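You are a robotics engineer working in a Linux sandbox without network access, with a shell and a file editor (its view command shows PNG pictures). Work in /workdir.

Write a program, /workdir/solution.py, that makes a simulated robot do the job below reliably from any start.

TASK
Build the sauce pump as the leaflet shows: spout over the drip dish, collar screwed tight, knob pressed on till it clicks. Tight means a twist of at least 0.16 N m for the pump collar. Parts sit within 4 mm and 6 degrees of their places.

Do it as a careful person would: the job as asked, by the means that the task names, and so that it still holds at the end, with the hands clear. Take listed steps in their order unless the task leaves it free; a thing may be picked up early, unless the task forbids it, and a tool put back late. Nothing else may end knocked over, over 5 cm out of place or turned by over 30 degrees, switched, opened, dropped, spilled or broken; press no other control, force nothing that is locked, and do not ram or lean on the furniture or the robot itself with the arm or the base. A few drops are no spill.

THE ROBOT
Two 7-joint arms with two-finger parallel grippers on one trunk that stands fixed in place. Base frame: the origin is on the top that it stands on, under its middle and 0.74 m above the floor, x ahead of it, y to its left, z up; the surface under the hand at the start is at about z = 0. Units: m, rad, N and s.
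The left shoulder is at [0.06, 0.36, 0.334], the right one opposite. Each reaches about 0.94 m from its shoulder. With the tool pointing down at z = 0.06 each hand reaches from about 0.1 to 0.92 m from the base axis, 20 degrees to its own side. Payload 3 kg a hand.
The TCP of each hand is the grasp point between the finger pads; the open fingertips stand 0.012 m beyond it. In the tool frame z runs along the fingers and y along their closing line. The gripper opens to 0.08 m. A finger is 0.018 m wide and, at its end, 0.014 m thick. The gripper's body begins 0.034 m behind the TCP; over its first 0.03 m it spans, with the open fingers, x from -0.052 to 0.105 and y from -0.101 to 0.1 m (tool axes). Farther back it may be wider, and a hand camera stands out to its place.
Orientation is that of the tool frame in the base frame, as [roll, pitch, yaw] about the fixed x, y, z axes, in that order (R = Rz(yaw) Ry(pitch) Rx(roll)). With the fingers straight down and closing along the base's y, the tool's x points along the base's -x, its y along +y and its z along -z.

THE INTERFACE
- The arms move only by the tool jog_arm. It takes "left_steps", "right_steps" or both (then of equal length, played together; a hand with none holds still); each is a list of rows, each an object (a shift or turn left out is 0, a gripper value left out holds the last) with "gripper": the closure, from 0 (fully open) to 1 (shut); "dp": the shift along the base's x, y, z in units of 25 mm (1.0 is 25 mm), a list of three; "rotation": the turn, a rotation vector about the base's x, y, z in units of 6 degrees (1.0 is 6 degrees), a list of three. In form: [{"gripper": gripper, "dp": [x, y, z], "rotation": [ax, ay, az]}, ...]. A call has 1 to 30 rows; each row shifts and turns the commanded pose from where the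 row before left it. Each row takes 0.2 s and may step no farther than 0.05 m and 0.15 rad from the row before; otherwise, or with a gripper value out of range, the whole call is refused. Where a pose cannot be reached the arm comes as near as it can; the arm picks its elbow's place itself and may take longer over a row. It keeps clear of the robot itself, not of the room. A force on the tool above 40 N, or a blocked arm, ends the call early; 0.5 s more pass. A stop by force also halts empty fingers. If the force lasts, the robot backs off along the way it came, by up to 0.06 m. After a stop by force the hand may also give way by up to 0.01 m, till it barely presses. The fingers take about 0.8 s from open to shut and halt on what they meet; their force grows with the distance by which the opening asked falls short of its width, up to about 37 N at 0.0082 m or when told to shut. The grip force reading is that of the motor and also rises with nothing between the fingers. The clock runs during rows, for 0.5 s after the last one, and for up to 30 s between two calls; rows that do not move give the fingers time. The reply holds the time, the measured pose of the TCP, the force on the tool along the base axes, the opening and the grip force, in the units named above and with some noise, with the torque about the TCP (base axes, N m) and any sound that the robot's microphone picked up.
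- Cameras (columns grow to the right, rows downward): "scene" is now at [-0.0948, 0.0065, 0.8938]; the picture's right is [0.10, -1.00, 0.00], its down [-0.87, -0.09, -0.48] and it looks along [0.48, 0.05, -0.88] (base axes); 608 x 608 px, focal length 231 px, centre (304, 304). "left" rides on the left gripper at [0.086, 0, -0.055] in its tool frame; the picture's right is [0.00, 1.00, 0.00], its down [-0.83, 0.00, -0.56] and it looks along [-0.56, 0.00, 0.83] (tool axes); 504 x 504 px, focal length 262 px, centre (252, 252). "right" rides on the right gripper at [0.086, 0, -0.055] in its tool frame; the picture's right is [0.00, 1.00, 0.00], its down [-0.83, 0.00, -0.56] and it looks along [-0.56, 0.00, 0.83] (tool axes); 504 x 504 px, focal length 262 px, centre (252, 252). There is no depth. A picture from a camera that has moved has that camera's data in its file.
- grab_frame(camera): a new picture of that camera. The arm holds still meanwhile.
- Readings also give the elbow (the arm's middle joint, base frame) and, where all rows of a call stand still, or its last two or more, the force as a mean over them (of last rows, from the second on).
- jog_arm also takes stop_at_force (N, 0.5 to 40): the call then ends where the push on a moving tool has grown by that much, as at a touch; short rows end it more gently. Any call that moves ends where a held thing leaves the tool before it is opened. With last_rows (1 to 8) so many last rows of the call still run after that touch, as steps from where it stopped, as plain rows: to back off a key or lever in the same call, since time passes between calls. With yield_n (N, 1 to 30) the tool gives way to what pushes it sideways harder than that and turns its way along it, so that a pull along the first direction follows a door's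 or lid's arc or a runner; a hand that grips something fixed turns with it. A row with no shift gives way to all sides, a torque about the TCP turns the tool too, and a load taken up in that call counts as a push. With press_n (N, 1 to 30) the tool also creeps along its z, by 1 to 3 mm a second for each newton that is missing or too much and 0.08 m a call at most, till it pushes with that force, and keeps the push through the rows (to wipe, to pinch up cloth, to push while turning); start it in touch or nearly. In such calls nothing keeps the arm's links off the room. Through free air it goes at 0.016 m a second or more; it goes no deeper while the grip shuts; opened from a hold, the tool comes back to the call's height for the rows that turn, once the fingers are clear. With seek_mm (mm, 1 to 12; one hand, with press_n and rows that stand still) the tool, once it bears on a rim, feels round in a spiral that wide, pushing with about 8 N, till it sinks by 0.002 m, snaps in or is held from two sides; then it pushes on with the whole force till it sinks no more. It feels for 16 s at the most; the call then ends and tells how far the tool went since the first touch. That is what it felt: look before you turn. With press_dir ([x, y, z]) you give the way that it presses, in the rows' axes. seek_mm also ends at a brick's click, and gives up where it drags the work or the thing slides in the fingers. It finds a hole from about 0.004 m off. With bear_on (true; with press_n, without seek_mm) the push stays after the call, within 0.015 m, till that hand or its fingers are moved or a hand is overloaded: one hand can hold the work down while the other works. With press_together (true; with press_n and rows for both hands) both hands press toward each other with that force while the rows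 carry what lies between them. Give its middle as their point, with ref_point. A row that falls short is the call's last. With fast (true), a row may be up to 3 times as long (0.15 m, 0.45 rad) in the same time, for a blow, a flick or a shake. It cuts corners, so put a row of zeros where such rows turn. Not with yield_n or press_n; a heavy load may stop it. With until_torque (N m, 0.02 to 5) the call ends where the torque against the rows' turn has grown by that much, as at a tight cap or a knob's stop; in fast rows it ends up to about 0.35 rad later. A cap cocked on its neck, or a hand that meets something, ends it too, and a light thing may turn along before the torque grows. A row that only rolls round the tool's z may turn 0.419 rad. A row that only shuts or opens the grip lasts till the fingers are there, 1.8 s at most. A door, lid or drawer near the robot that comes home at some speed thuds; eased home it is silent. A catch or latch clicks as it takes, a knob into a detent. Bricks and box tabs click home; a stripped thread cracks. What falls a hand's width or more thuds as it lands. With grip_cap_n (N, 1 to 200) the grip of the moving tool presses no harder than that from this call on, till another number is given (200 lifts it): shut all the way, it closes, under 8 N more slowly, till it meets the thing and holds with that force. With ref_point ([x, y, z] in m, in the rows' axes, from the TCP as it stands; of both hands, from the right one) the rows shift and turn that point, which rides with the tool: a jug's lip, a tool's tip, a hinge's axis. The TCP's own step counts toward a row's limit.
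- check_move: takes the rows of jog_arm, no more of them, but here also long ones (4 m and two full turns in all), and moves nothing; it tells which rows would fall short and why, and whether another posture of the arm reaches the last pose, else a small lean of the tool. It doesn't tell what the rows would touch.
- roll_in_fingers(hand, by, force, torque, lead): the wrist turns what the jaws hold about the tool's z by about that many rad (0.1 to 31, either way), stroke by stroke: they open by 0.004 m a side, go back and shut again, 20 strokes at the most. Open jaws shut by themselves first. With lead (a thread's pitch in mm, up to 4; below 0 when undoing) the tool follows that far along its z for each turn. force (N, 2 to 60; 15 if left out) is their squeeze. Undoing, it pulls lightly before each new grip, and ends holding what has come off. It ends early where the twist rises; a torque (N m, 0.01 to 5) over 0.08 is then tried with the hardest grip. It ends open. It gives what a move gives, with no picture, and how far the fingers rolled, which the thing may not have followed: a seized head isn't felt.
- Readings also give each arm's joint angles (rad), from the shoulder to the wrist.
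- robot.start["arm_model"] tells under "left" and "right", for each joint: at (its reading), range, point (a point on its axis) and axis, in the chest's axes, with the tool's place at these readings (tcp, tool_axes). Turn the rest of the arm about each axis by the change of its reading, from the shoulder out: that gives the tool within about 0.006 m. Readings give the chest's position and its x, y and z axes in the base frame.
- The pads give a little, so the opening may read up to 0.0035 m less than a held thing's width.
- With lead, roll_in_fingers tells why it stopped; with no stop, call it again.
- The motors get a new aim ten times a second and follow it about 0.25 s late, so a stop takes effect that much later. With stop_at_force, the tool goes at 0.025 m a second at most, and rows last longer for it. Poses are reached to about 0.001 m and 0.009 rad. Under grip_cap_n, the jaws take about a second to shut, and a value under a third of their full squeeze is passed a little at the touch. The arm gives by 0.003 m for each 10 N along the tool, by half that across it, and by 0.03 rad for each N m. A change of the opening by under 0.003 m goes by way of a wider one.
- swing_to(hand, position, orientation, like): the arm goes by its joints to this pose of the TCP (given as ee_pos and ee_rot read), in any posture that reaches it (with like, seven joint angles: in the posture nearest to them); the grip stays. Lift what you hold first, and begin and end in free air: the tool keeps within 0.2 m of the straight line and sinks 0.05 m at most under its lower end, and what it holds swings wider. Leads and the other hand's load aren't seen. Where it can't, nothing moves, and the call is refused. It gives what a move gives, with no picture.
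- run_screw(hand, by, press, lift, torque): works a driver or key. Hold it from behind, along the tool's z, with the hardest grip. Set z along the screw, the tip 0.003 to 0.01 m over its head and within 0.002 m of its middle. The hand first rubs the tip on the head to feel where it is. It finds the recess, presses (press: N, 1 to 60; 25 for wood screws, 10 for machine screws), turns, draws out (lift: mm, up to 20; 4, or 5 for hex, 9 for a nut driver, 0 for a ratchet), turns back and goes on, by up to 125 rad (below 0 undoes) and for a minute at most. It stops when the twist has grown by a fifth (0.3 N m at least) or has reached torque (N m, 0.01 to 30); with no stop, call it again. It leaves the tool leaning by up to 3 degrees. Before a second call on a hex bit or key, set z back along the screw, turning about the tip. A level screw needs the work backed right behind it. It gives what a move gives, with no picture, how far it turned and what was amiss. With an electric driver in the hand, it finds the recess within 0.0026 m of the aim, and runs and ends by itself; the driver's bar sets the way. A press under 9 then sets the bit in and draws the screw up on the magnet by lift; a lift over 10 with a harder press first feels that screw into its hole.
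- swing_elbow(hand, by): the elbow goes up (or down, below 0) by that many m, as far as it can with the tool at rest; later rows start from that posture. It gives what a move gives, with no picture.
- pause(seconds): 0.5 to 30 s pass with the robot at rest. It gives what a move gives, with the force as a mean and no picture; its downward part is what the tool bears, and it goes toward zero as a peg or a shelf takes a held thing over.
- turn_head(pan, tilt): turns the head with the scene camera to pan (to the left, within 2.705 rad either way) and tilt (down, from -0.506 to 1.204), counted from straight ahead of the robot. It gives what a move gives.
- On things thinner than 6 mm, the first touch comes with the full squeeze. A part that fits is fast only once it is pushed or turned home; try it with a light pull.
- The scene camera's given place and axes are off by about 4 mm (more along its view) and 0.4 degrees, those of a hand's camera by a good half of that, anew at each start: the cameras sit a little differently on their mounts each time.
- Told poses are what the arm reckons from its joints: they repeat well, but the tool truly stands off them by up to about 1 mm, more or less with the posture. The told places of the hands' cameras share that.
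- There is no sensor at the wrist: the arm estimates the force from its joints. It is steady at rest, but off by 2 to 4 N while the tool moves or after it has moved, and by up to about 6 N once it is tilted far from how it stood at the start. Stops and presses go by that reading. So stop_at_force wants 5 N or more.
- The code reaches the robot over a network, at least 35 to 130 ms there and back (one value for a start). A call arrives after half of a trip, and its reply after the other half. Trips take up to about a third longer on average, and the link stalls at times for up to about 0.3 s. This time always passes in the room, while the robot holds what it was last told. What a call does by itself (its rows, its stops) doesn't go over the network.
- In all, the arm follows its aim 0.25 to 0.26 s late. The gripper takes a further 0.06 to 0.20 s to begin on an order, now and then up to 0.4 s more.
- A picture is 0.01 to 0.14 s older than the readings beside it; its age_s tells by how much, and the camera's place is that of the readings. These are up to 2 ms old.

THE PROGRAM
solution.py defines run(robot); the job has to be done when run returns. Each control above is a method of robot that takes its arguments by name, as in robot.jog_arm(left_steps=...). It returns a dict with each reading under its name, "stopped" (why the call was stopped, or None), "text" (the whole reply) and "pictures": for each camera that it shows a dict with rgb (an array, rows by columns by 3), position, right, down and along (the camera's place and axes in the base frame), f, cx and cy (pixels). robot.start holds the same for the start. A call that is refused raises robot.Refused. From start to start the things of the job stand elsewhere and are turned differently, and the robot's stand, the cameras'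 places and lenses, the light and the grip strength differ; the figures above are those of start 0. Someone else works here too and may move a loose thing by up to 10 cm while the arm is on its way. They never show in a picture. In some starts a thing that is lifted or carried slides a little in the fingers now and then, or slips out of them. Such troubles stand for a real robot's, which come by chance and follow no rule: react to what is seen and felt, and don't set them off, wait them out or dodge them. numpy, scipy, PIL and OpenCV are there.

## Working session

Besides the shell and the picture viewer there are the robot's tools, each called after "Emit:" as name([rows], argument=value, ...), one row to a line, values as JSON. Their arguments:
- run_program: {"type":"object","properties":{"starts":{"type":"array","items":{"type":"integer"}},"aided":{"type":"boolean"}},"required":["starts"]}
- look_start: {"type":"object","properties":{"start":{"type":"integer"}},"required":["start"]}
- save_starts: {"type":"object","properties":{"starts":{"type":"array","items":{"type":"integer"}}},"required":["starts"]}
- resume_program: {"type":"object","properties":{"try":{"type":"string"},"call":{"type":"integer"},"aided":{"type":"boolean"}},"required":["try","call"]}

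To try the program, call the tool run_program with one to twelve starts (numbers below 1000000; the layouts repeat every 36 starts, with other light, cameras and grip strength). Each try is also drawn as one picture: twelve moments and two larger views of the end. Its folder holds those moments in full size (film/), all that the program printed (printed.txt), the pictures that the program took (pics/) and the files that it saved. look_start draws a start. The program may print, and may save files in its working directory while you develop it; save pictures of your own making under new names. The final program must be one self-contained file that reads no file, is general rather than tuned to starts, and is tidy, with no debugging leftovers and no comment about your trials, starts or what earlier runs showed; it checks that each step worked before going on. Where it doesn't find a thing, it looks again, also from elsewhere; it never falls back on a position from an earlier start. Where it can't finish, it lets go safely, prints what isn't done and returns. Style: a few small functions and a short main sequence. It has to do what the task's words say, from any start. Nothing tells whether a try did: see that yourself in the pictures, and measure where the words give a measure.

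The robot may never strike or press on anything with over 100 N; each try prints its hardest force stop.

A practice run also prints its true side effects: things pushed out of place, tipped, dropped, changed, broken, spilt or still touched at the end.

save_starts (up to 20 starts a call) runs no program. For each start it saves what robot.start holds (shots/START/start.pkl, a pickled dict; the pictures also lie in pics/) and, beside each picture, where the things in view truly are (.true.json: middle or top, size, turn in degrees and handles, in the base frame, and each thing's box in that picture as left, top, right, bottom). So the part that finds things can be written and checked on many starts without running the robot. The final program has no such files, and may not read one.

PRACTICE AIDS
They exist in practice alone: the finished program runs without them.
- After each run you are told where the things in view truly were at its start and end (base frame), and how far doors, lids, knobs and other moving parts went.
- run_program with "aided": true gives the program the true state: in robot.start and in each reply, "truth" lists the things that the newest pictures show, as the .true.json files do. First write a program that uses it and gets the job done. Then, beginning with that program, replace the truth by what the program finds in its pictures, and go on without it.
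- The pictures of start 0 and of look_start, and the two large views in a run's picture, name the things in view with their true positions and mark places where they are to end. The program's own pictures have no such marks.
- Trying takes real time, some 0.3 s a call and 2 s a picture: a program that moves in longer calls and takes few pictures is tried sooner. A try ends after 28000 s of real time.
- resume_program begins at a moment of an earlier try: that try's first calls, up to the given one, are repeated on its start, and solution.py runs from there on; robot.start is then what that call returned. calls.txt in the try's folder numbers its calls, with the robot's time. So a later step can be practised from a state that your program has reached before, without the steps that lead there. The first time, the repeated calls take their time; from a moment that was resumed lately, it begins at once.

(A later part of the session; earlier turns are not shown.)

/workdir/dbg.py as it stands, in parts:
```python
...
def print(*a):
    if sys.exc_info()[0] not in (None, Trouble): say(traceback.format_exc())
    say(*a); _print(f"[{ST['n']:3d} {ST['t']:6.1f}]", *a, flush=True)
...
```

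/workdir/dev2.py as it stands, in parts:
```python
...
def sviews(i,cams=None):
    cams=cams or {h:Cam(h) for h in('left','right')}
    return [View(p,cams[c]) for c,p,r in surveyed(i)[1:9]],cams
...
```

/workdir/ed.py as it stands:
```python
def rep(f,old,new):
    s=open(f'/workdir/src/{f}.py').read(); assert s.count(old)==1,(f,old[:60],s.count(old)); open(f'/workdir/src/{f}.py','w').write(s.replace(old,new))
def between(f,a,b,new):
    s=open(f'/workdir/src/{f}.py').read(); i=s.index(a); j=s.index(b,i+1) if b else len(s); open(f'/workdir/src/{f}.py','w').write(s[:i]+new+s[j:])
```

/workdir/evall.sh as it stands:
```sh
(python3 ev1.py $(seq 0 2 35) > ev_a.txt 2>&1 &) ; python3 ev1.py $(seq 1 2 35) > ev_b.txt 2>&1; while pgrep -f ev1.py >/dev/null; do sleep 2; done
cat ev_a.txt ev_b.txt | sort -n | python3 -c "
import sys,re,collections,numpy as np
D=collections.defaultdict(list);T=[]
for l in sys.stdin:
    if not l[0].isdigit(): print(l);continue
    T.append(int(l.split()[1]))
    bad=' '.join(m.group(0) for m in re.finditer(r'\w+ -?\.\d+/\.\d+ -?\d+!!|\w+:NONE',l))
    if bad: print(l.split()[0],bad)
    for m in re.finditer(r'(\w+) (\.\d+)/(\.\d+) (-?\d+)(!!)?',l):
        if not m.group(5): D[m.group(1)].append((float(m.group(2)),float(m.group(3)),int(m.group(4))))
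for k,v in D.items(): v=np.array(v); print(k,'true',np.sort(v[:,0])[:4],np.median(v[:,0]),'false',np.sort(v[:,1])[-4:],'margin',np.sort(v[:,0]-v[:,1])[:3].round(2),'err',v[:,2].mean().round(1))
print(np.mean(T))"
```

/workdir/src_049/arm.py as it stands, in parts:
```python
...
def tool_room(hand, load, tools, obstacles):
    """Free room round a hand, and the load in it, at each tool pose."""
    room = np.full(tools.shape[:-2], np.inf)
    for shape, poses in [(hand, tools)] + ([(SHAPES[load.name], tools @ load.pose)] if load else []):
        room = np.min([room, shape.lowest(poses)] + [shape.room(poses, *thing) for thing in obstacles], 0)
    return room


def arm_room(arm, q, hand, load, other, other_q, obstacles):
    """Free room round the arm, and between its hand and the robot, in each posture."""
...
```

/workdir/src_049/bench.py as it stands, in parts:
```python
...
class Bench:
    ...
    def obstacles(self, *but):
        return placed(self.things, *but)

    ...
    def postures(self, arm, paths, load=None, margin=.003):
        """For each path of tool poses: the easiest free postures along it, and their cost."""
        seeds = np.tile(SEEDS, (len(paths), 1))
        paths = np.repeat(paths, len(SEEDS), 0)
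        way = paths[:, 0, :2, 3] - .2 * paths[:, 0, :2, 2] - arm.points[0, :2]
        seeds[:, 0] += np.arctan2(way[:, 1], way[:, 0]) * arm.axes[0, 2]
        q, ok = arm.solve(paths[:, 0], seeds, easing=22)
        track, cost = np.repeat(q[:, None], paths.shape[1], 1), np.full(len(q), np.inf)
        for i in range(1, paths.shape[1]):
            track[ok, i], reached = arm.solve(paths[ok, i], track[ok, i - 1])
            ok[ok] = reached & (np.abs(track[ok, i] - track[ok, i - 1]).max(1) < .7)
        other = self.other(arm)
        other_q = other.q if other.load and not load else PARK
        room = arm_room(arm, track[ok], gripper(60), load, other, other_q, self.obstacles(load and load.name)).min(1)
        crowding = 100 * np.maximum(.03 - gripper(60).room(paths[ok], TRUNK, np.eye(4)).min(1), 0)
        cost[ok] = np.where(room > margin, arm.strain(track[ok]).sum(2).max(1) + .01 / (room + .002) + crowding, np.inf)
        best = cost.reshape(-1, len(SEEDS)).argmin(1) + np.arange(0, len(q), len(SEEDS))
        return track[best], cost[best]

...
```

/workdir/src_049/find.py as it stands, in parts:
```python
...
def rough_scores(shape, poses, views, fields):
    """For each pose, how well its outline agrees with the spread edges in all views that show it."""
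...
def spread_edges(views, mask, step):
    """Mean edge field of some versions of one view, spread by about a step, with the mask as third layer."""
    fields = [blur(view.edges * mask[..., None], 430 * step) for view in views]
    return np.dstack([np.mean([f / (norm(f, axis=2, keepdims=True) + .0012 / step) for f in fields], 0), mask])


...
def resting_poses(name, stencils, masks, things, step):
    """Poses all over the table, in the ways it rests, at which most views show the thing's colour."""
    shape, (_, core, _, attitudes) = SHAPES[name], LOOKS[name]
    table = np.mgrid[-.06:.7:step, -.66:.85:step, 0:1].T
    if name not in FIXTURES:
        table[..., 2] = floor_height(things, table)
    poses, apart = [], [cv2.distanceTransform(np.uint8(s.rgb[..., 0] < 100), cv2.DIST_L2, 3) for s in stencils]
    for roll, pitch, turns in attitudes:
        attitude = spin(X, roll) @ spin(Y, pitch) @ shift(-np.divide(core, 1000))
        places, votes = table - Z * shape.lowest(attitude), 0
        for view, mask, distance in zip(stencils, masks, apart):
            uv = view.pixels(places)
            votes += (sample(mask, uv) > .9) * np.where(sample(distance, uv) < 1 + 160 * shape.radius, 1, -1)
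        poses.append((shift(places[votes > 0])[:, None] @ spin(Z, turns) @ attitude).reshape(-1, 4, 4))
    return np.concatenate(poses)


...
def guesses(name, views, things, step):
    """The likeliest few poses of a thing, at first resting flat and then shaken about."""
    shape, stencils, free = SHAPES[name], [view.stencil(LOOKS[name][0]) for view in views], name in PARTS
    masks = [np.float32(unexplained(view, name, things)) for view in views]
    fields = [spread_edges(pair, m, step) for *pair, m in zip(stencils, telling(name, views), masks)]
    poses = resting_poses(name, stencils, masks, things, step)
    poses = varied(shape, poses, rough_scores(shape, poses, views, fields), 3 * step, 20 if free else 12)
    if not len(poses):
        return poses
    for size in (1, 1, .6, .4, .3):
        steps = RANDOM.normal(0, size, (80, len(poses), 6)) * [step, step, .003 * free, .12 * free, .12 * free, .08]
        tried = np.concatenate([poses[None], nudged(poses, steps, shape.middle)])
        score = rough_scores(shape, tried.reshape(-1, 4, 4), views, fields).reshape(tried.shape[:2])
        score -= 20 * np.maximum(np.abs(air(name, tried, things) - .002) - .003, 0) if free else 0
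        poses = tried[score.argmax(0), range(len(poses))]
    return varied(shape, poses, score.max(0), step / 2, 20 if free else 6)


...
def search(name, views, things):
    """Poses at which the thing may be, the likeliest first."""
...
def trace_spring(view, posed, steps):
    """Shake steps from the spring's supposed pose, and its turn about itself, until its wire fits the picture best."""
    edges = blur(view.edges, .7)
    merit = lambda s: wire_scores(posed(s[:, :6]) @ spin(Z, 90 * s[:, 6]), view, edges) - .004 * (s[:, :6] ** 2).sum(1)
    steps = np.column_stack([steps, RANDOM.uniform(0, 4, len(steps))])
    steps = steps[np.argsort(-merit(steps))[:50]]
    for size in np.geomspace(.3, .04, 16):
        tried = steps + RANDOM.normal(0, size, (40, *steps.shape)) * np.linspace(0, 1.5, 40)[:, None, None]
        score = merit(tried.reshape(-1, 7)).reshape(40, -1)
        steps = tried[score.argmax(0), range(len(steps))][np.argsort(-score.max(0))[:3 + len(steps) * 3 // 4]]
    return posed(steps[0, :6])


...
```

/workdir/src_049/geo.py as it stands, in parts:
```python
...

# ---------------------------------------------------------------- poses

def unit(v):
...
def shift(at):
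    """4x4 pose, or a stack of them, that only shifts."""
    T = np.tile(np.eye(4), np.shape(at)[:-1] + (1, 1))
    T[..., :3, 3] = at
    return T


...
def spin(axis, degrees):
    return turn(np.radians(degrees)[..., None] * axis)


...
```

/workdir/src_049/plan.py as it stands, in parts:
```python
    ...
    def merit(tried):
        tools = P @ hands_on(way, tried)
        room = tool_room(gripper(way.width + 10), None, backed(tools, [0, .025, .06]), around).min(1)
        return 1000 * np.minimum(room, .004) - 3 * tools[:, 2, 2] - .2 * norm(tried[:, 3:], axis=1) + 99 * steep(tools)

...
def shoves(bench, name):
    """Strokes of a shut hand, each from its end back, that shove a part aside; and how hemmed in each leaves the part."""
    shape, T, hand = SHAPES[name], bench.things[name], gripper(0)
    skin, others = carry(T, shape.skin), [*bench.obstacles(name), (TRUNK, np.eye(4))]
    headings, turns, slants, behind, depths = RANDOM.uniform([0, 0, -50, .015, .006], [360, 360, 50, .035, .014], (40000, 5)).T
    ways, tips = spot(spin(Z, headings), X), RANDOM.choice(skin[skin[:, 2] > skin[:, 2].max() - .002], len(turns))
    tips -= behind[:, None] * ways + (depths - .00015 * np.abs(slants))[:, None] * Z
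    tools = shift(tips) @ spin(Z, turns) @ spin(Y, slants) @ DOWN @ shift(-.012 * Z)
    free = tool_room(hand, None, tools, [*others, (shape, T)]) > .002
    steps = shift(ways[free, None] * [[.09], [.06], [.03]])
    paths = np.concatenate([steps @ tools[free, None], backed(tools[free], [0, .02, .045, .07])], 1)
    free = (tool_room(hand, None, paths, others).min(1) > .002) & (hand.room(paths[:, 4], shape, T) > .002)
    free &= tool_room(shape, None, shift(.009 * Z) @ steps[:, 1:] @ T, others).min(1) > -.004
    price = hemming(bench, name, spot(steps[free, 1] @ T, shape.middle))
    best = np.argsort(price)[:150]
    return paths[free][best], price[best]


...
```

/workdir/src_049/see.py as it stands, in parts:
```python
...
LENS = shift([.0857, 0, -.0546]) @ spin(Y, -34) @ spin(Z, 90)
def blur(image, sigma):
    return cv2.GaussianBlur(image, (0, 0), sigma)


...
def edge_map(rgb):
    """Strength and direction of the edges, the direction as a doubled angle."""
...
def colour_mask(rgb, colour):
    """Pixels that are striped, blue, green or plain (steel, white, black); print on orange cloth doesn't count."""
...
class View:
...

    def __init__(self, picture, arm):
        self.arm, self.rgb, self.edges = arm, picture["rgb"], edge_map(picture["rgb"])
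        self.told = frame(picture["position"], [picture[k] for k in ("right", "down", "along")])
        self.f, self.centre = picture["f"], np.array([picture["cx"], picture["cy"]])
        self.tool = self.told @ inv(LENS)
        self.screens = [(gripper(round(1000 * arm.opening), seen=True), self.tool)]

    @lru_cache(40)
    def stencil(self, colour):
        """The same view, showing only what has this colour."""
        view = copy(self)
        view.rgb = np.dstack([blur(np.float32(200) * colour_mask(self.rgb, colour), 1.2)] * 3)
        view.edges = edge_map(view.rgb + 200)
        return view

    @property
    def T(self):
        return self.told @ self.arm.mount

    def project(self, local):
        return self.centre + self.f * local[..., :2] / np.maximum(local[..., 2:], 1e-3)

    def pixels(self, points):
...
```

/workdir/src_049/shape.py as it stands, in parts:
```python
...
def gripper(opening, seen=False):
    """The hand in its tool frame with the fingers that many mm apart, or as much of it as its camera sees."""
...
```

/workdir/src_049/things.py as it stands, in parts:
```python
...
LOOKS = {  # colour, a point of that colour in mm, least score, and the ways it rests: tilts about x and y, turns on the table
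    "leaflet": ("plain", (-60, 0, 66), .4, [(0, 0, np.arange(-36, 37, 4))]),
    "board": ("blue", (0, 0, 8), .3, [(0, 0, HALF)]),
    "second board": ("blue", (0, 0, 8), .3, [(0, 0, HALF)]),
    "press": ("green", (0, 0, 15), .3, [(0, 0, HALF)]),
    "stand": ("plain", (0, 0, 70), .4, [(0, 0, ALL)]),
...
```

View /workdir/v/a.png

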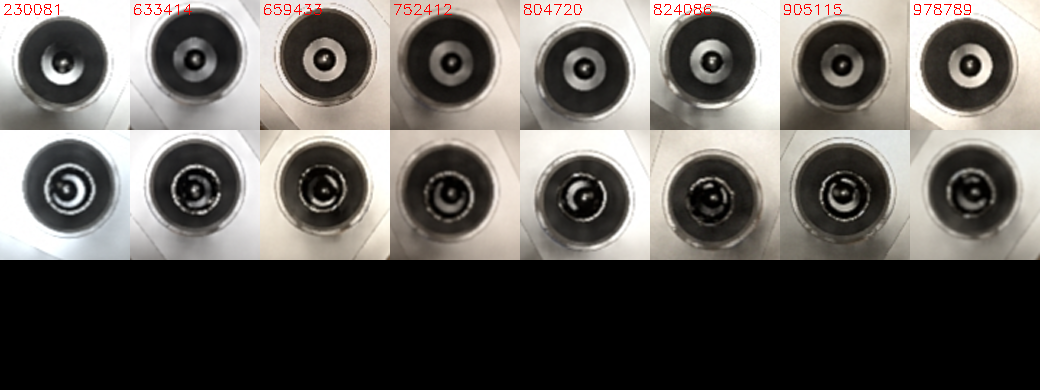

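Emit:
run_program(starts=[576863,402927,347448,782500,258690,133113,479608,531306,874089,889810,699106,826658])

```text
start 576863: the program did not end by itself; ended at 34 s after 23 calls; force stops 0; side effects: none; picture: runs/050_start576863/film.png
truly, at the start (base frame, m): pump stand middle [0.243, -0.008, 0.05], turned 86.0 degrees; sauce jar middle [0.272, 0.277, 0.066], turned 38.0 degrees; pump body middle [0.201, 0.119, 0.035], turned 94.0 degrees; pump spring middle [0.233, -0.354, 0.046], turned 113.0 degrees; pump plunger middle [0.207, -0.12, 0.052], turned 122.0 degrees; pump collar middle [0.081, -0.223, 0.009], turned 27.0 degrees; pump knob middle [0.321, -0.432, 0.015], turned -171.0 degrees; pump leaflet middle [0.533, -0.131, 0.133], turned -90.0 degrees; pump parts board middle [0.282, -0.27, 0.014], turned -90.0 degrees; press base middle [0.382, -0.59, 0.051], turned -90.0 degrees
truly, at the end (base frame, m): pump stand middle [0.243, -0.008, 0.05], turned 86.0 degrees; sauce jar middle [0.272, 0.277, 0.066], turned 38.0 degrees; pump body middle [0.201, 0.119, 0.035], turned 94.0 degrees; pump spring middle [0.233, -0.354, 0.046], turned 113.0 degrees; pump plunger middle [0.207, -0.12, 0.052], turned 122.0 degrees; pump collar middle [0.081, -0.223, 0.009], turned 27.0 degrees; pump knob middle [0.321, -0.432, 0.015], turned -171.0 degrees

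start 402927: the program ran to its end; ended at 528 s after 306 calls; force stops 0; side effects: none; picture: runs/050_start402927/film.png
truly, at the start (base frame, m): pump stand middle [0.322, 0.026, 0.05], turned 93.0 degrees; sauce jar middle [0.296, 0.42, 0.062], turned -72.0 degrees; pump body middle [0.319, 0.269, 0.033], turned 90.0 degrees; pump spring middle [0.359, 0.136, 0.038], turned -50.0 degrees; pump plunger middle [0.473, -0.233, 0.052], turned 60.0 degrees; pump collar middle [0.44, -0.088, 0.015], turned 99.0 degrees; pump knob middle [0.27, -0.086, 0.023], turned 170.0 degrees; pump leaflet middle [0.619, 0.053, 0.133], turned -89.0 degrees; pump jar board middle [0.345, 0.286, 0.024], turned -87.0 degrees; orange t-shirt middle [0.464, 0.689, 0.007], its own corners (two of the hem, then the upper outer ends) [[0.63, 0.921, 0.007], [0.297, 0.92, 0.008], [0.212, 0.574, 0.008], [0.716, 0.574, 0.008]], the middle of its top edge [0.464, 0.486, 0.005], 100% lying open; blue t-shirt middle [0.464, 0.689, 0.002], its own corners (two of the hem, then the upper outer ends) [[0.63, 0.921, 0.002], [0.297, 0.921, 0.002], [0.211, 0.574, 0.002], [0.716, 0.574, 0.002]], the middle of its top edge [0.464, 0.486, 0.002], 100% lying open
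truly, at the end (base frame, m): pump stand middle [0.322, 0.026, 0.05], turned 93.0 degrees; sauce jar middle [0.292, 0.025, 0.073], turned -88.0 degrees; pump body middle [0.313, 0.025, 0.097], turned 93.0 degrees; pump plunger middle [0.291, 0.024, 0.162], turned 46.0 degrees; pump collar middle [0.292, 0.024, 0.163], turned -171.0 degrees; pump knob middle [0.291, 0.024, 0.217], turned -142.0 degrees

start 347448: the program ran to its end; ended at 539 s after 327 calls; force stops 0; side effects: none; picture: runs/050_start347448/film.png
truly, at the start (base frame, m): pump stand middle [0.249, 0.077, 0.05], turned 88.0 degrees; sauce jar middle [0.203, 0.428, 0.066], turned 167.0 degrees; pump body middle [0.371, 0.228, 0.031], turned 133.0 degrees; pump spring middle [0.317, -0.273, 0.038], turned 77.0 degrees; pump plunger middle [0.425, -0.177, 0.052], turned -29.0 degrees; pump collar middle [0.165, -0.075, 0.014], turned -94.0 degrees; pump knob middle [0.289, -0.13, 0.023], turned -178.0 degrees; pump leaflet middle [0.548, 0.096, 0.133], turned -91.0 degrees; press base middle [0.382, -0.44, 0.051], turned -90.0 degrees; pump jar board middle [0.282, 0.34, 0.024], turned -90.0 degrees
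truly, at the end (base frame, m): pump stand middle [0.249, 0.077, 0.05], turned 88.0 degrees; sauce jar middle [0.22, 0.078, 0.073], turned 87.0 degrees; pump body middle [0.241, 0.077, 0.097], turned 88.0 degrees; pump plunger middle [0.22, 0.077, 0.162], turned -43.0 degrees; pump collar middle [0.22, 0.078, 0.163], turned -62.0 degrees; pump knob middle [0.22, 0.077, 0.217], turned 177.0 degrees

start 782500: the program did not end by itself; ended at 32 s after 23 calls; force stops 0; side effects: none; picture: runs/050_start782500/film.png
truly, at the start (base frame, m): pump stand middle [0.322, 0.06, 0.05], turned -90.0 degrees; sauce jar middle [0.29, 0.361, 0.066], turned -163.0 degrees; pump body middle [0.403, 0.245, 0.033], turned -81.0 degrees; valve ball middle [0.451, 0.04, 0.008], turned 169.0 degrees; pump spring middle [0.208, -0.254, 0.038], turned -50.0 degrees; pump plunger middle [0.385, -0.333, 0.052], turned -95.0 degrees; pump collar middle [0.211, -0.195, 0.013], turned 6.0 degrees; pump knob middle [0.285, -0.084, 0.023], turned 66.0 degrees; pump leaflet middle [0.593, 0.078, 0.133], turned -90.0 degrees; pump jar board middle [0.332, 0.29, 0.024], turned -90.0 degrees; pump parts board middle [0.332, -0.17, 0.014], turned -90.0 degrees; press base middle [0.432, -0.49, 0.051], turned -90.0 degrees
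truly, at the end (base frame, m): pump stand middle [0.322, 0.06, 0.05], turned -90.0 degrees; sauce jar middle [0.29, 0.361, 0.066], turned -163.0 degrees; pump body middle [0.403, 0.245, 0.033], turned -81.0 degrees; valve ball middle [0.451, 0.04, 0.008], turned 169.0 degrees; pump spring middle [0.208, -0.254, 0.038], turned -50.0 degrees; pump plunger middle [0.385, -0.333, 0.052], turned -95.0 degrees; pump collar middle [0.211, -0.195, 0.013], turned 6.0 degrees; pump knob middle [0.285, -0.084, 0.023], turned 66.0 degrees

start 258690: the program ran to its end; ended at 640 s after 386 calls; force stops 0; side effects: none; picture: runs/050_start258690/film.png
truly, at the start (base frame, m): pump stand middle [0.32, 0.067, 0.05], turned -84.0 degrees; sauce jar middle [0.271, 0.486, 0.031], turned -94.0 degrees; pump body middle [0.412, 0.366, 0.028], turned 73.0 degrees; valve ball middle [0.457, -0.004, 0.008], turned 122.0 degrees; pump spring middle [0.398, -0.018, 0.022], turned -98.0 degrees; pump plunger middle [0.235, -0.353, 0.01], turned 6.0 degrees; pump collar middle [0.303, -0.061, 0.016], turned 102.0 degrees; pump knob middle [0.28, -0.211, 0.023], turned -130.0 degrees; pump jar board middle [0.332, 0.29, 0.024], turned -90.0 degrees; pump leaflet middle [0.605, 0.03, 0.133], turned -94.0 degrees; pump parts board middle [0.332, -0.17, 0.014], turned -90.0 degrees; orange t-shirt middle [0.464, 0.689, 0.007], its own corners (two of the hem, then the upper outer ends) [[0.63, 0.921, 0.007], [0.297, 0.92, 0.008], [0.212, 0.574, 0.008], [0.716, 0.574, 0.008]], the middle of its top edge [0.464, 0.486, 0.005], 100% lying open; blue t-shirt middle [0.464, 0.689, 0.002], its own corners (two of the hem, then the upper outer ends) [[0.63,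 0.921, 0.002], [0.297, 0.921, 0.002], [0.211, 0.574, 0.002], [0.716, 0.574, 0.002]], the middle of its top edge [0.464, 0.486, 0.002], 100% lying open
truly, at the end (base frame, m): pump stand middle [0.32, 0.066, 0.05], turned -84.0 degrees; sauce jar middle [0.349, 0.069, 0.073], turned 97.0 degrees; pump body middle [0.328, 0.066, 0.097], turned -82.0 degrees; pump plunger middle [0.349, 0.069, 0.162], turned -133.0 degrees; pump collar middle [0.349, 0.069, 0.163], turned 163.0 degrees; pump knob middle [0.349, 0.069, 0.217], turned -71.0 degrees
Mishap: the left arm was stopped: stopped (left hand): the held thing left the tool; the commanded pose is now the measured one.

start 133113: the program ran to its end; ended at 557 s after 302 calls; force stops 0; side effects: none; picture: runs/050_start133113/film.png
truly, at the start (base frame, m): pump stand middle [0.362, -0.035, 0.05], turned 85.0 degrees; sauce jar middle [0.349, 0.31, 0.064], turned 51.0 degrees; pump body middle [0.401, 0.125, 0.031], turned -113.0 degrees; pump spring middle [0.413, -0.425, 0.012], turned -180.0 degrees; pump plunger middle [0.404, -0.176, 0.06], turned 78.0 degrees; pump collar middle [0.424, -0.254, 0.017], turned 79.0 degrees; pump knob middle [0.486, -0.322, 0.015], turned 16.0 degrees; pump leaflet middle [0.611, 0.006, 0.133], turned -92.0 degrees; press base middle [0.432, -0.59, 0.051], turned -90.0 degrees; pump jar board middle [0.332, 0.19, 0.024], turned -90.0 degrees; pump parts board middle [0.332, -0.27, 0.014], turned -90.0 degrees
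truly, at the end (base frame, m): pump stand middle [0.362, -0.035, 0.05], turned 85.0 degrees; sauce jar middle [0.333, -0.032, 0.073], turned 86.0 degrees; pump body middle [0.354, -0.033, 0.097], turned 87.0 degrees; pump plunger middle [0.334, -0.032, 0.162], turned 27.0 degrees; pump collar middle [0.334, -0.032, 0.163], turned 96.0 degrees; pump knob middle [0.334, -0.032, 0.217], turned 64.0 degrees

start 479608: the program ran to its end; ended at 763 s after 378 calls; force stops 0; side effects: none; picture: runs/050_start479608/film.png
truly, at the start (base frame, m): pump stand middle [0.336, 0.107, 0.05], turned -91.0 degrees; sauce jar middle [0.269, 0.458, 0.064], turned 54.0 degrees; pump body middle [0.283, 0.268, 0.03], turned 115.0 degrees; pump spring middle [0.395, -0.15, 0.046], turned -95.0 degrees; pump plunger middle [0.337, -0.29, 0.052], turned 20.0 degrees; pump collar middle [0.157, -0.097, 0.009], turned 18.0 degrees; pump knob middle [0.351, -0.002, 0.016], turned -31.0 degrees; pump leaflet middle [0.582, 0.04, 0.133], turned -95.0 degrees; pump parts board middle [0.332, -0.12, 0.014], turned -90.0 degrees; pump jar board middle [0.332, 0.34, 0.024], turned -90.0 degrees
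truly, at the end (base frame, m): pump stand middle [0.336, 0.107, 0.05], turned -91.0 degrees; sauce jar middle [0.365, 0.106, 0.073], turned 89.0 degrees; pump body middle [0.344, 0.106, 0.097], turned -91.0 degrees; pump plunger middle [0.365, 0.105, 0.162], turned 51.0 degrees; pump collar middle [0.365, 0.106, 0.163], turned 64.0 degrees; pump knob middle [0.365, 0.105, 0.217], turned -24.0 degrees
Mishap: the collar isn't seen in its place.
Mishap: the plunger isn't seen in its place.

start 531306: the program did not end by itself; ended at 32 s after 23 calls; force stops 0; side effects: none; picture: runs/050_start531306/film.png
truly, at the start (base frame, m): pump stand middle [0.286, 0.026, 0.05], turned -92.0 degrees; sauce jar middle [0.294, 0.372, 0.066], turned -172.0 degrees; pump body middle [0.311, 0.24, 0.078], turned -90.0 degrees; pump spring middle [0.358, -0.146, 0.046], turned -93.0 degrees; pump plunger middle [0.485, -0.114, 0.033], turned 121.0 degrees; pump collar middle [0.212, -0.267, 0.013], turned 163.0 degrees; pump knob middle [0.332, -0.281, 0.023], turned -109.0 degrees; pump leaflet middle [0.603, -0.039, 0.133], turned -90.0 degrees; pump parts board middle [0.332, -0.192, 0.014], turned -90.0 degrees; press base middle [0.432, -0.49, 0.051], turned -90.0 degrees
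truly, at the end (base frame, m): pump stand middle [0.286, 0.026, 0.05], turned -92.0 degrees; sauce jar middle [0.294, 0.372, 0.066], turned -172.0 degrees; pump body middle [0.311, 0.24, 0.078], turned -90.0 degrees; pump spring middle [0.358, -0.146, 0.046], turned -93.0 degrees; pump plunger middle [0.485, -0.114, 0.033], turned 121.0 degrees; pump collar middle [0.212, -0.267, 0.013], turned 163.0 degrees; pump knob middle [0.332, -0.281, 0.023], turned -109.0 degrees

start 874089: the program ran to its end; ended at 591 s after 352 calls; force stops 0; side effects: none; picture: runs/050_start874089/film.png
truly, at the start (base frame, m): pump stand middle [0.322, -0.04, 0.05], turned -90.0 degrees; sauce jar middle [0.302, 0.322, 0.062], turned 92.0 degrees; pump body middle [0.264, 0.141, 0.034], turned 110.0 degrees; pump spring middle [0.218, -0.261, 0.038], turned 35.0 degrees; pump plunger middle [0.334, -0.367, 0.06], turned 101.0 degrees; pump collar middle [0.424, -0.275, 0.017], turned -171.0 degrees; pump knob middle [0.392, -0.451, 0.015], turned -79.0 degrees; pump leaflet middle [0.589, -0.108, 0.133], turned -89.0 degrees; press base middle [0.432, -0.59, 0.051], turned -90.0 degrees; pump parts board middle [0.332, -0.27, 0.014], turned -90.0 degrees; pump jar board middle [0.329, 0.19, 0.024], turned -91.0 degrees
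truly, at the end (base frame, m): pump stand middle [0.322, -0.04, 0.05], turned -90.0 degrees; sauce jar middle [0.352, -0.041, 0.073], turned 90.0 degrees; pump body middle [0.33, -0.041, 0.097], turned -89.0 degrees; pump plunger middle [0.351, -0.041, 0.162], turned 83.0 degrees; pump collar middle [0.351, -0.041, 0.163], turned -134.0 degrees; pump knob middle [0.351, -0.041, 0.217], turned -20.0 degrees

start 889810: the program ran to its end; ended at 674 s after 438 calls; force stops 0; side effects: none; picture: runs/050_start889810/film.png
truly, at the start (base frame, m): pump stand middle [0.307, 0.051, 0.05], turned -89.0 degrees; sauce jar middle [0.335, 0.373, 0.066], turned -93.0 degrees; pump body middle [0.287, 0.231, 0.033], turned 162.0 degrees; pump spring middle [0.155, -0.08, 0.038], turned -134.0 degrees; pump plunger middle [0.454, 0.015, 0.052], turned 3.0 degrees; pump collar middle [0.291, -0.351, 0.009], turned -154.0 degrees; pump knob middle [0.448, -0.278, 0.016], turned -114.0 degrees; pump leaflet middle [0.584, 0.032, 0.133], turned -91.0 degrees; press base middle [0.432, -0.49, 0.051], turned -90.0 degrees; pump parts board middle [0.332, -0.17, 0.014], turned -90.0 degrees; pump jar board middle [0.332, 0.29, 0.024], turned -90.0 degrees
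truly, at the end (base frame, m): pump stand middle [0.307, 0.051, 0.05], turned -89.0 degrees; sauce jar middle [0.336, 0.052, 0.073], turned 91.0 degrees; pump body middle [0.316, 0.051, 0.097], turned -88.0 degrees; pump plunger middle [0.337, 0.052, 0.162], turned -7.0 degrees; pump collar middle [0.337, 0.052, 0.163], turned -172.0 degrees; pump knob middle [0.337, 0.052, 0.217], turned 32.0 degrees
Mishap: the knob doesn't go in.

start 699106: the program ran to its end; ended at 596 s after 335 calls; force stops 0; side effects: none; picture: runs/050_start699106/film.png
truly, at the start (base frame, m): pump stand middle [0.307, 0.089, 0.05], turned -94.0 degrees; sauce jar middle [0.253, 0.399, 0.066], turned 35.0 degrees; pump body middle [0.261, 0.29, 0.078], turned -90.0 degrees; valve ball middle [0.4, 0.209, 0.008], turned 12.0 degrees; pump spring middle [0.177, -0.267, 0.038], turned 134.0 degrees; pump plunger middle [0.421, -0.132, 0.052], turned 12.0 degrees; pump collar middle [0.392, -0.06, 0.015], turned -36.0 degrees; pump knob middle [0.047, -0.079, 0.015], turned 70.0 degrees; pump leaflet middle [0.562, 0.092, 0.133], turned -91.0 degrees; pump jar board middle [0.282, 0.34, 0.024], turned -90.0 degrees; pump parts board middle [0.282, -0.12, 0.014], turned -90.0 degrees
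truly, at the end (base frame, m): pump stand middle [0.307, 0.089, 0.05], turned -94.0 degrees; sauce jar middle [0.337, 0.086, 0.073], turned 85.0 degrees; pump body middle [0.316, 0.088, 0.097], turned -94.0 degrees; pump plunger middle [0.338, 0.086, 0.162], turned -49.0 degrees; pump collar middle [0.337, 0.086, 0.163], turned 77.0 degrees; pump knob middle [0.338, 0.086, 0.217], turned 122.0 degrees
Mishap: the left hand was stopped in row 4 (left hand): the held thing left the tool; the commanded pose is now the measured one.

start 826658: the program ran to its end; ended at 515 s after 316 calls; force stops 0; side effects: none; picture: runs/050_start826658/film.png
truly, at the start (base frame, m): pump stand middle [0.206, 0.049, 0.05], turned -93.0 degrees; sauce jar middle [0.301, 0.405, 0.065], turned -53.0 degrees; pump body middle [0.252, 0.216, 0.078], turned -58.0 degrees; pump spring middle [0.386, -0.219, 0.038], turned 25.0 degrees; pump plunger middle [0.215, -0.175, 0.06], turned 36.0 degrees; pump collar middle [0.277, -0.07, 0.017], turned 170.0 degrees; pump knob middle [0.108, -0.168, 0.015], turned -156.0 degrees; pump leaflet middle [0.513, 0.06, 0.133], turned -92.0 degrees; pump parts board middle [0.232, -0.17, 0.014], turned -90.0 degrees; pump jar board middle [0.232, 0.29, 0.024], turned -90.0 degrees
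truly, at the end (base frame, m): pump stand middle [0.206, 0.049, 0.05], turned -93.0 degrees; sauce jar middle [0.236, 0.047, 0.073], turned -91.0 degrees; pump body middle [0.215, 0.048, 0.097], turned -91.0 degrees; pump plunger middle [0.236, 0.047, 0.162], turned -29.0 degrees; pump collar middle [0.236, 0.047, 0.163], turned 146.0 degrees; pump knob middle [0.236, 0.047, 0.217], turned 130.0 degrees
```

```bash
cd /workdir; for s in 576863 782500 531306; do echo == $s; ls -la --time-style=full-iso runs/050_start$s | tail -n +4; cat runs/050_start$s/printed.txt; tail -2 runs/050_start$s/calls.txt; done; free -m; nproc; cat /sys/fs/cgroup/memory.max /sys/fs/cgroup/memory.peak /sys/fs/cgroup/memory.events 2>&1; ulimit -a | grep -E "mem|cpu|time"; dmesg 2>&1 | tail -5; ps aux --sort=-rss | head -8 | cut -c1-200; df -h /workdir /tmp | cat
```

```text
== 576863
-rw-r--r--   1 agent agent    438 1970-01-01 00:00:00.000000000 +0000 calls.txt
drwxr-xr-x   2 agent agent   4096 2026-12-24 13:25:06.575497212 +0000 film
-rw-r--r--   1 agent agent 735610 1970-01-01 00:00:00.000000000 +0000 film.png
drwxr-xr-x   2 agent agent   4096 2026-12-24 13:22:40.727915439 +0000 pics
-rw-r--r--   1 agent agent      0 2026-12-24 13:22:03.539386154 +0000 printed.txt
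-rw-r--r--   1 agent agent  82718 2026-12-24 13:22:03.042069543 +0000 solution.py
22 31.7 s grab_frame
23 34.1 s swing_to
== 782500
-rw-r--r--   1 agent agent    437 1970-01-01 00:00:00.000000000 +0000 calls.txt
drwxr-xr-x   2 agent agent   4096 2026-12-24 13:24:32.879495602 +0000 film
-rw-r--r--   1 agent agent 826280 1970-01-01 00:00:00.000000000 +0000 film.png
drwxr-xr-x   2 agent agent   4096 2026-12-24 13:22:38.569682603 +0000 pics
-rw-r--r--   1 agent agent      0 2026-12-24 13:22:03.229989713 +0000 printed.txt
-rw-r--r--   1 agent agent  82718 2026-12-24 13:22:02.736820138 +0000 solution.py
22 29.7 s grab_frame
23 32.1 s swing_to
== 531306
-rw-r--r--   1 agent agent    437 1970-01-01 00:00:00.000000000 +0000 calls.txt
drwxr-xr-x   2 agent agent   4096 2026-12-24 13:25:33.079498479 +0000 film
-rw-r--r--   1 agent agent 692397 1970-01-01 00:00:00.000000000 +0000 film.png
drwxr-xr-x   2 agent agent   4096 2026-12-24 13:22:37.566620799 +0000 pics
-rw-r--r--   1 agent agent      0 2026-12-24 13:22:03.279049166 +0000 printed.txt
-rw-r--r--   1 agent agent  82718 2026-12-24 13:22:02.801721775 +0000 solution.py
22 29.4 s grab_frame
23 31.8 s swing_to
               total        used        free      shared  buff/cache   available
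Mem:            3984         362        3634          13         219        3622
Swap:              0           0           0
2
cat: /sys/fs/cgroup/memory.max: No such file or directory
cat: /sys/fs/cgroup/memory.peak: No such file or directory
cat: /sys/fs/cgroup/memory.events: No such file or directory
real-time non-blocking time  (microseconds, -R) unlimited
max locked memory           (kbytes, -l) 8192
max memory size             (kbytes, -m) unlimited
real-time priority                  (-r) 0
cpu time                   (seconds, -t) unlimited
virtual memory              (kbytes, -v) unlimited
bash: line 314: dmesg: command not found
USER       PID %CPU %MEM    VSZ   RSS TTY      STAT START   TIME COMMAND
root         1  0.3  0.3  67516 14548 ?        S<Ll Dec23   3:47 /process_api --firecracker-init --addr 0.0.0.0:2024 --max-ws-buffer-size 32768 --block-local-connections --log-vsock-port 5002 --contro
agent    13663  0.0  0.1   7112  4232 ?        R    13:48   0:00 ps aux --sort=-rss
agent    13665  0.0  0.0   7696  3380 ?        S    13:48   0:00 cut -c1-200
agent    13640  0.0  0.0   6016  3268 ?        S    13:48   0:00 bash /dev/fd/3
agent    13664  0.0  0.0   7696  3264 ?        S    13:48   0:00 head -8
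agent      445  0.0  0.0   6016  3204 ?        Ss   Dec23   0:00 bash /dev/fd/3
Filesystem      Size  Used Avail Use% Mounted on
/dev/vda        252G  6.7G   75G   9% /
/dev/vda        252G  6.7G   75G   9% /
```

```bash
cd /workdir && for d in runs/050_*; do echo $(stat -c '%y' $d/solution.py | cut -c12-19) $(stat -c '%y' $d/calls.txt | cut -c12-19) $d $(wc -l < $d/calls.txt); done | sort; grep -h "END cpu" runs/04*/printed.txt | awk '{print $(NF-2), $NF}' | tr '\n' ';'
```

```text
13:22:02 00:00:00 runs/050_start133113 302
13:22:02 00:00:00 runs/050_start531306 23
13:22:02 00:00:00 runs/050_start782500 23
13:22:03 00:00:00 runs/050_start576863 23
13:22:20 00:00:00 runs/050_start699106 335
13:22:20 00:00:00 runs/050_start889810 438
13:22:22 00:00:00 runs/050_start402927 306
13:22:24 00:00:00 runs/050_start347448 327
13:22:41 00:00:00 runs/050_start874089 351
13:22:43 00:00:00 runs/050_start826658 316
13:22:44 00:00:00 runs/050_start479608 378
13:22:55 00:00:00 runs/050_start258690 385
111 574;90 555;114 681;109 590;86 558;116 594;515 742;84 527;373 751;458 800;180 701;179 717;215 722;207 603;353 757;526 762;
```

```bash
cd /workdir && paste o1.txt o2.txt | tr -d "'{}"
```

```text
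loaded VmHWM: 90, RssAnon: 43, RssFile: 47	loaded VmHWM: 90, RssAnon: 43, RssFile: 47
views VmHWM: 131, RssAnon: 80, RssFile: 50 1	views now 22 peak 37
leaflet VmHWM: 241, RssAnon: 136, RssFile: 53 2	leaflet now 63 peak 141
board VmHWM: 280, RssAnon: 170, RssFile: 53 3	board now 104 peak 180
second board VmHWM: 280, RssAnon: 170, RssFile: 53 4	second board now 104 peak 179
press VmHWM: 318, RssAnon: 209, RssFile: 53 5	press now 145 peak 220
stand VmHWM: 333, RssAnon: 203, RssFile: 53 7	stand now 145 peak 238
cal VmHWM: 333, RssAnon: 203, RssFile: 53 8	cal now 145 peak 146
jar VmHWM: 447, RssAnon: 203, RssFile: 53 16	jar now 145 peak 349
body VmHWM: 516, RssAnon: 221, RssFile: 53 32	body now 145 peak 424
cup VmHWM: 516, RssAnon: 209, RssFile: 53 33	cup now 146 peak 221
knob VmHWM: 516, RssAnon: 221, RssFile: 53 35	knob now 146 peak 226
collar VmHWM: 516, RssAnon: 221, RssFile: 53 38	collar now 146 peak 228
plunger VmHWM: 516, RssAnon: 209, RssFile: 53 47	plunger now 146 peak 318
spring VmHWM: 516, RssAnon: 254, RssFile: 53 50	spring now 187 peak 266
ball VmHWM: 516, RssAnon: 248, RssFile: 53 51	ball now 188 peak 263
peg VmHWM: 516, RssAnon: 248, RssFile: 53 51	peg now 188 peak 263
refit VmHWM: 516, RssAnon: 257, RssFile: 53 52	refit now 188 peak 209
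refit spring VmHWM: 516, RssAnon: 277, RssFile: 54 53	refit spring now 188 peak 295
choose jar VmHWM: 516, RssAnon: 278, RssFile: 54 54	choose jar now 192 peak 218
route VmHWM: 516, RssAnon: 278, RssFile: 54 54	route now 192 peak 194
choose body VmHWM: 516, RssAnon: 278, RssFile: 54 54	choose body now 193 peak 197
route VmHWM: 516, RssAnon: 278, RssFile: 54 54	route now 193 peak 195
choose ball VmHWM: 516, RssAnon: 278, RssFile: 54 55	choose ball now 193 peak 208
choose spring VmHWM: 516, RssAnon: 285, RssFile: 54 56	choose spring now 194 peak 248
route VmHWM: 516, RssAnon: 285, RssFile: 54 56	route now 194 peak 198
choose plunger VmHWM: 516, RssAnon: 287, RssFile: 54 58	choose plunger now 195 peak 250
route VmHWM: 516, RssAnon: 287, RssFile: 54 58	route now 195 peak 196
choose collar VmHWM: 516, RssAnon: 246, RssFile: 54 61	choose collar now 195 peak 308
route VmHWM: 516, RssAnon: 246, RssFile: 54 62	route now 195 peak 201
choose knob VmHWM: 516, RssAnon: 249, RssFile: 54 63	choose knob now 195 peak 210
route VmHWM: 516, RssAnon: 249, RssFile: 54 63	route now 195 peak 199
wriggle VmHWM: 516, RssAnon: 247, RssFile: 54 70	wriggle now 195 peak 326
shoves VmHWM: 516, RssAnon: 264, RssFile: 54 78	shoves now 196 peak 239
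```

```bash
cd /workdir && python3 - <<'E'
exec(open('ed.py').read())
rep('geo','''# ---------------------------------------------------------------- poses
''','''def batched(function, rows, size):
    """A function of many rows, worked out a batch at a time to spare memory."""
    return np.concatenate([function(rows[i:i + size]) for i in range(0, max(len(rows), 1), size)])


# ---------------------------------------------------------------- poses
''')
rep('see','''    @lru_cache(40)
    def stencil(self, colour):
        """The same view, showing only what has this colour."""
        view = copy(self)
        view.rgb = np.dstack([blur(np.float32(200) * colour_mask(self.rgb, colour), 1.2)] * 3)
        view.edges = edge_map(view.rgb + 200)
        return view
''','''    def stencil(self, colour):
        """The same view, showing only what has this colour."""
        if colour not in self.last_stencil:
            self.last_stencil = {}
            view, grey = copy(self), blur(np.float32(200) * colour_mask(self.rgb, colour), 1.2)[..., None]
            view.rgb, view.edges = np.uint8(grey + .5), edge_map(grey.repeat(3, 2) + 200)
            self.last_stencil = {colour: view}
        return self.last_stencil[colour]
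''')
rep('see','''        self.tool = self.told @ inv(LENS)
''','''        self.tool, self.last_stencil = self.told @ inv(LENS), {}
''')
rep('find','''    """Poses all over the table, in the ways it rests, at which most views show the thing's colour."""''','''    """Batches of poses all over the table, in the ways it rests, at which most views show the thing's colour."""''')
rep('find','''    poses, apart = [], [cv2.distanceTransform''','''    apart = [cv2.distanceTransform''')
rep('find','''        poses.append((shift(places[votes > 0])[:, None] @ spin(Z, turns) @ attitude).reshape(-1, 4, 4))
    return np.concatenate(poses)
''','''        for batch in np.array_split(places[votes > 0], 1 + (votes > 0).sum() * len(turns) // 10000):
            yield (shift(batch)[:, None] @ (spin(Z, turns) @ attitude)).reshape(-1, 4, 4)
''')
rep('find','''    poses = resting_poses(name, stencils, masks, things, step)
    poses = varied(shape, poses, rough_scores(shape, poses, views, fields), 3 * step, 20 if free else 12)
''','''    poses, score = np.zeros((0, 4, 4)), np.zeros(0)
    for batch in resting_poses(name, stencils, masks, things, step):
        score = np.append(score, rough_scores(shape, batch, views, fields))
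        best = np.argsort(-score)[:20000]
        poses, score = np.concatenate([poses, batch])[best], score[best]
    poses = varied(shape, poses, score, 3 * step, 20 if free else 12)
''')
rep('find','''    steps = steps[np.argsort(-merit(steps))[:50]]''','''    steps = steps[np.argsort(-batched(merit, steps, 500))[:50]]''')
rep('find','''        score = merit(tried.reshape(-1, 7)).reshape(40, -1)''','''        score = batched(merit, tried.reshape(-1, 7), 500).reshape(40, -1)''')
rep('bench','''        room = arm_room(arm, track[ok], gripper(60), load, other, other_q, self.obstacles(load and load.name)).min(1)
''','''        obstacles = self.obstacles(load and load.name)
        room = batched(lambda q: arm_room(arm, q, gripper(60), load, other, other_q, obstacles).min(1), track[ok], 100)
''')
rep('plan','''    free = tool_room(hand, None, tools, [*others, (shape, T)]) > .002
''','''    free = batched(lambda batch: tool_room(hand, None, batch, [*others, (shape, T)]), tools, 4000) > .002
''')
E
cat > /tmp/cnt.py <<'E'
exec(open('t43.py').read())
_v=varied
def varied(shape,poses,score,apart,count):
    r=_v(shape,poses,score,apart,count)
    if len(poses)>100: print('  N',len(poses),'>.05',(score>.05).sum(),'deepest',max([0]+[int(np.argmax((poses==p).all((1,2)))) for p in r]),end=';')
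    return r
for i in (30,14):
  V,cams=sviews(i); W={}
  for n in LOOKS:
    print(n,end=''); F=search(n,V,W); print()
    if F: W[n]=F[0]
E
python3 /tmp/cnt.py > o10.txt 2>&1 & python3 mem.py 1 > o2.txt 2>&1; python3 mem.py 0 > o1.txt 2>&1;  wait; paste o1.txt o2.txt | tr -d "'{}"; cat o10.txt
```

```text
loaded VmHWM: 91, RssAnon: 43, RssFile: 47	loaded VmHWM: 91, RssAnon: 43, RssFile: 48
views VmHWM: 131, RssAnon: 80, RssFile: 51 0	views now 22 peak 37
leaflet VmHWM: 227, RssAnon: 102, RssFile: 54 2	leaflet now 41 peak 126
board VmHWM: 227, RssAnon: 104, RssFile: 54 3	board now 41 peak 125
second board VmHWM: 227, RssAnon: 104, RssFile: 54 3	second board now 41 peak 124
press VmHWM: 227, RssAnon: 116, RssFile: 54 4	press now 41 peak 123
stand VmHWM: 232, RssAnon: 102, RssFile: 54 6	stand now 41 peak 127
cal VmHWM: 232, RssAnon: 102, RssFile: 54 6	cal now 41 peak 42
jar VmHWM: 232, RssAnon: 102, RssFile: 54 12	jar now 42 peak 128
body VmHWM: 232, RssAnon: 102, RssFile: 54 19	body now 42 peak 128
cup VmHWM: 234, RssAnon: 105, RssFile: 54 20	cup now 42 peak 128
knob VmHWM: 234, RssAnon: 118, RssFile: 54 22	knob now 42 peak 128
collar VmHWM: 238, RssAnon: 108, RssFile: 54 23	collar now 43 peak 132
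plunger VmHWM: 240, RssAnon: 108, RssFile: 54 28	plunger now 43 peak 133
spring VmHWM: 240, RssAnon: 108, RssFile: 54 29	spring now 43 peak 132
ball VmHWM: 240, RssAnon: 110, RssFile: 54 30	ball now 43 peak 120
peg VmHWM: 240, RssAnon: 122, RssFile: 54 31	peg now 44 peak 130
refit VmHWM: 240, RssAnon: 122, RssFile: 54 31	refit now 44 peak 65
refit spring VmHWM: 240, RssAnon: 122, RssFile: 54 31	refit spring now 44 peak 59
choose jar VmHWM: 240, RssAnon: 95, RssFile: 54 32	choose jar now 7 peak 44
route VmHWM: 240, RssAnon: 95, RssFile: 54 32	route now 7 peak 9
choose body VmHWM: 240, RssAnon: 95, RssFile: 54 32	choose body now 8 peak 12
route VmHWM: 240, RssAnon: 95, RssFile: 54 32	route now 8 peak 10
choose ball VmHWM: 240, RssAnon: 96, RssFile: 54 33	choose ball now 9 peak 21
choose spring VmHWM: 240, RssAnon: 96, RssFile: 54 34	choose spring now 9 peak 20
route VmHWM: 240, RssAnon: 96, RssFile: 54 34	route now 9 peak 13
choose plunger VmHWM: 240, RssAnon: 96, RssFile: 54 35	choose plunger now 10 peak 22
route VmHWM: 240, RssAnon: 96, RssFile: 54 35	route now 10 peak 11
choose collar VmHWM: 240, RssAnon: 96, RssFile: 54 36	choose collar now 10 peak 26
route VmHWM: 240, RssAnon: 96, RssFile: 54 37	route now 10 peak 17
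choose knob VmHWM: 240, RssAnon: 96, RssFile: 54 37	choose knob now 10 peak 22
route VmHWM: 240, RssAnon: 96, RssFile: 54 37	route now 10 peak 15
wriggle VmHWM: 240, RssAnon: 96, RssFile: 54 42	wriggle now 10 peak 27
shoves VmHWM: 240, RssAnon: 96, RssFile: 55 47	shoves now 11 peak 36
leaflet  N 20000 >.05 13151 deepest 54;
board  N 20000 >.05 3462 deepest 145;
second board  N 17825 >.05 1945 deepest 114;
press  N 9039 >.05 1260 deepest 108;
stand  N 20000 >.05 7901 deepest 85;
jar  N 20000 >.05 16746 deepest 788;
body  N 20000 >.05 20000 deepest 252;
cup  N 4753 >.05 166 deepest 80;
knob  N 5712 >.05 1474 deepest 481;
collar  N 20000 >.05 4575 deepest 583;
plunger  N 20000 >.05 11198 deepest 194;
spring  N 20000 >.05 1371 deepest 177;
ball  N 303 >.05 33 deepest 27;
peg  N 4742 >.05 20 deepest 19;
leaflet  N 20000 >.05 12971 deepest 60;
board  N 20000 >.05 3631 deepest 114;
second board  N 16330 >.05 2183 deepest 67;
press  N 10557 >.05 1523 deepest 92;
stand  N 20000 >.05 4692 deepest 74;
jar  N 20000 >.05 14349 deepest 262;
body  N 20000 >.05 20000 deepest 188;
cup  N 4205 >.05 158 deepest 64;
knob  N 4657 >.05 1260 deepest 331;
collar  N 20000 >.05 3157 deepest 547;
plunger  N 20000 >.05 16329 deepest 400;
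spring  N 18075 >.05 866 deepest 208;
ball  N 1444 >.05 18 deepest 15;
peg  N 4195 >.05 21 deepest 19;
```

```bash
cd /workdir && python3 - <<'E'
exec(open('ed.py').read())
rep('find','''for f in fields], 0), mask])''','''for f in fields], 0), mask]).astype(np.float32)''')
rep('find','[:20000]','[:5000]')
E
python3 mem.py 1 > o2.txt 2>&1 & python3 mem.py 0 > o1.txt 2>&1;  wait; paste o1.txt o2.txt | tr -d "'{}" | sed -n '2p;3p;9p;10p;18p;$p'; cp -r fits fits_prev; cat evall.txt | tail -22; time ./evall.sh 2>&1 || time bash evall.sh
```

```text
views VmHWM: 131, RssAnon: 80, RssFile: 51 0	views now 22 peak 37
leaflet VmHWM: 201, RssAnon: 107, RssFile: 54 2	leaflet now 41 peak 98
jar VmHWM: 206, RssAnon: 107, RssFile: 54 12	jar now 42 peak 101
body VmHWM: 212, RssAnon: 107, RssFile: 54 20	body now 42 peak 102
refit VmHWM: 214, RssAnon: 119, RssFile: 54 32	refit now 44 peak 65
shoves VmHWM: 214, RssAnon: 114, RssFile: 55 49	shoves now 11 peak 36
15 leaflet .71/.00 8!!
18 cup:NONE
20 cup:NONE
22 cup:NONE
25 cup:NONE
32 spring .36/.00 6!!
leaflet true [0.64 0.67 0.71 0.72] 0.8 false [0.54 0.54 0.55 0.56] margin [0.15 0.2  0.26] err 2.0
board true [0.39 0.39 0.46 0.51] 0.66 false [0.57 0.57 0.57 0.58] margin [-0.01  0.04  0.06] err 1.5
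stand true [0.5  0.56 0.58 0.59] 0.69 false [0.5  0.5  0.51 0.51] margin [0.19 0.2  0.2 ] err 0.9
body true [0.49 0.49 0.49 0.5 ] 0.58 false [0.55 0.57 0.58 0.61] margin [0.07 0.07 0.08] err 1.5
press true [0.53 0.57 0.59 0.59] 0.675 false [0.39 0.45 0.47 0.52] margin [0.21 0.23 0.25] err 2.1
plunger true [0.45 0.46 0.56 0.56] 0.56 false [0.25 0.27 0.27 0.32] margin [0.18 0.21 0.24] err 0.8
peg true [0.52 0.53 0.53 0.54] 0.53 false [0. 0. 0. 0.] margin [0.52 0.53 0.53] err 0.0
ball true [0.1] 0.1 false [0.] margin [0.1] err 3.0
spring true [0.21 0.36 0.39 0.41] 0.49 false [0.33 0.35 0.37 0.39] margin [0.   0.04 0.11] err 2.0
59.30555555555556
bash: line 325: ./evall.sh: Permission denied
Still running in the background as job /tmp/bash_jobs.1000/af73b2a9d628 (pid 13878).
real	0m0.000s
user	0m0.000s
sys	0m0.000s
```

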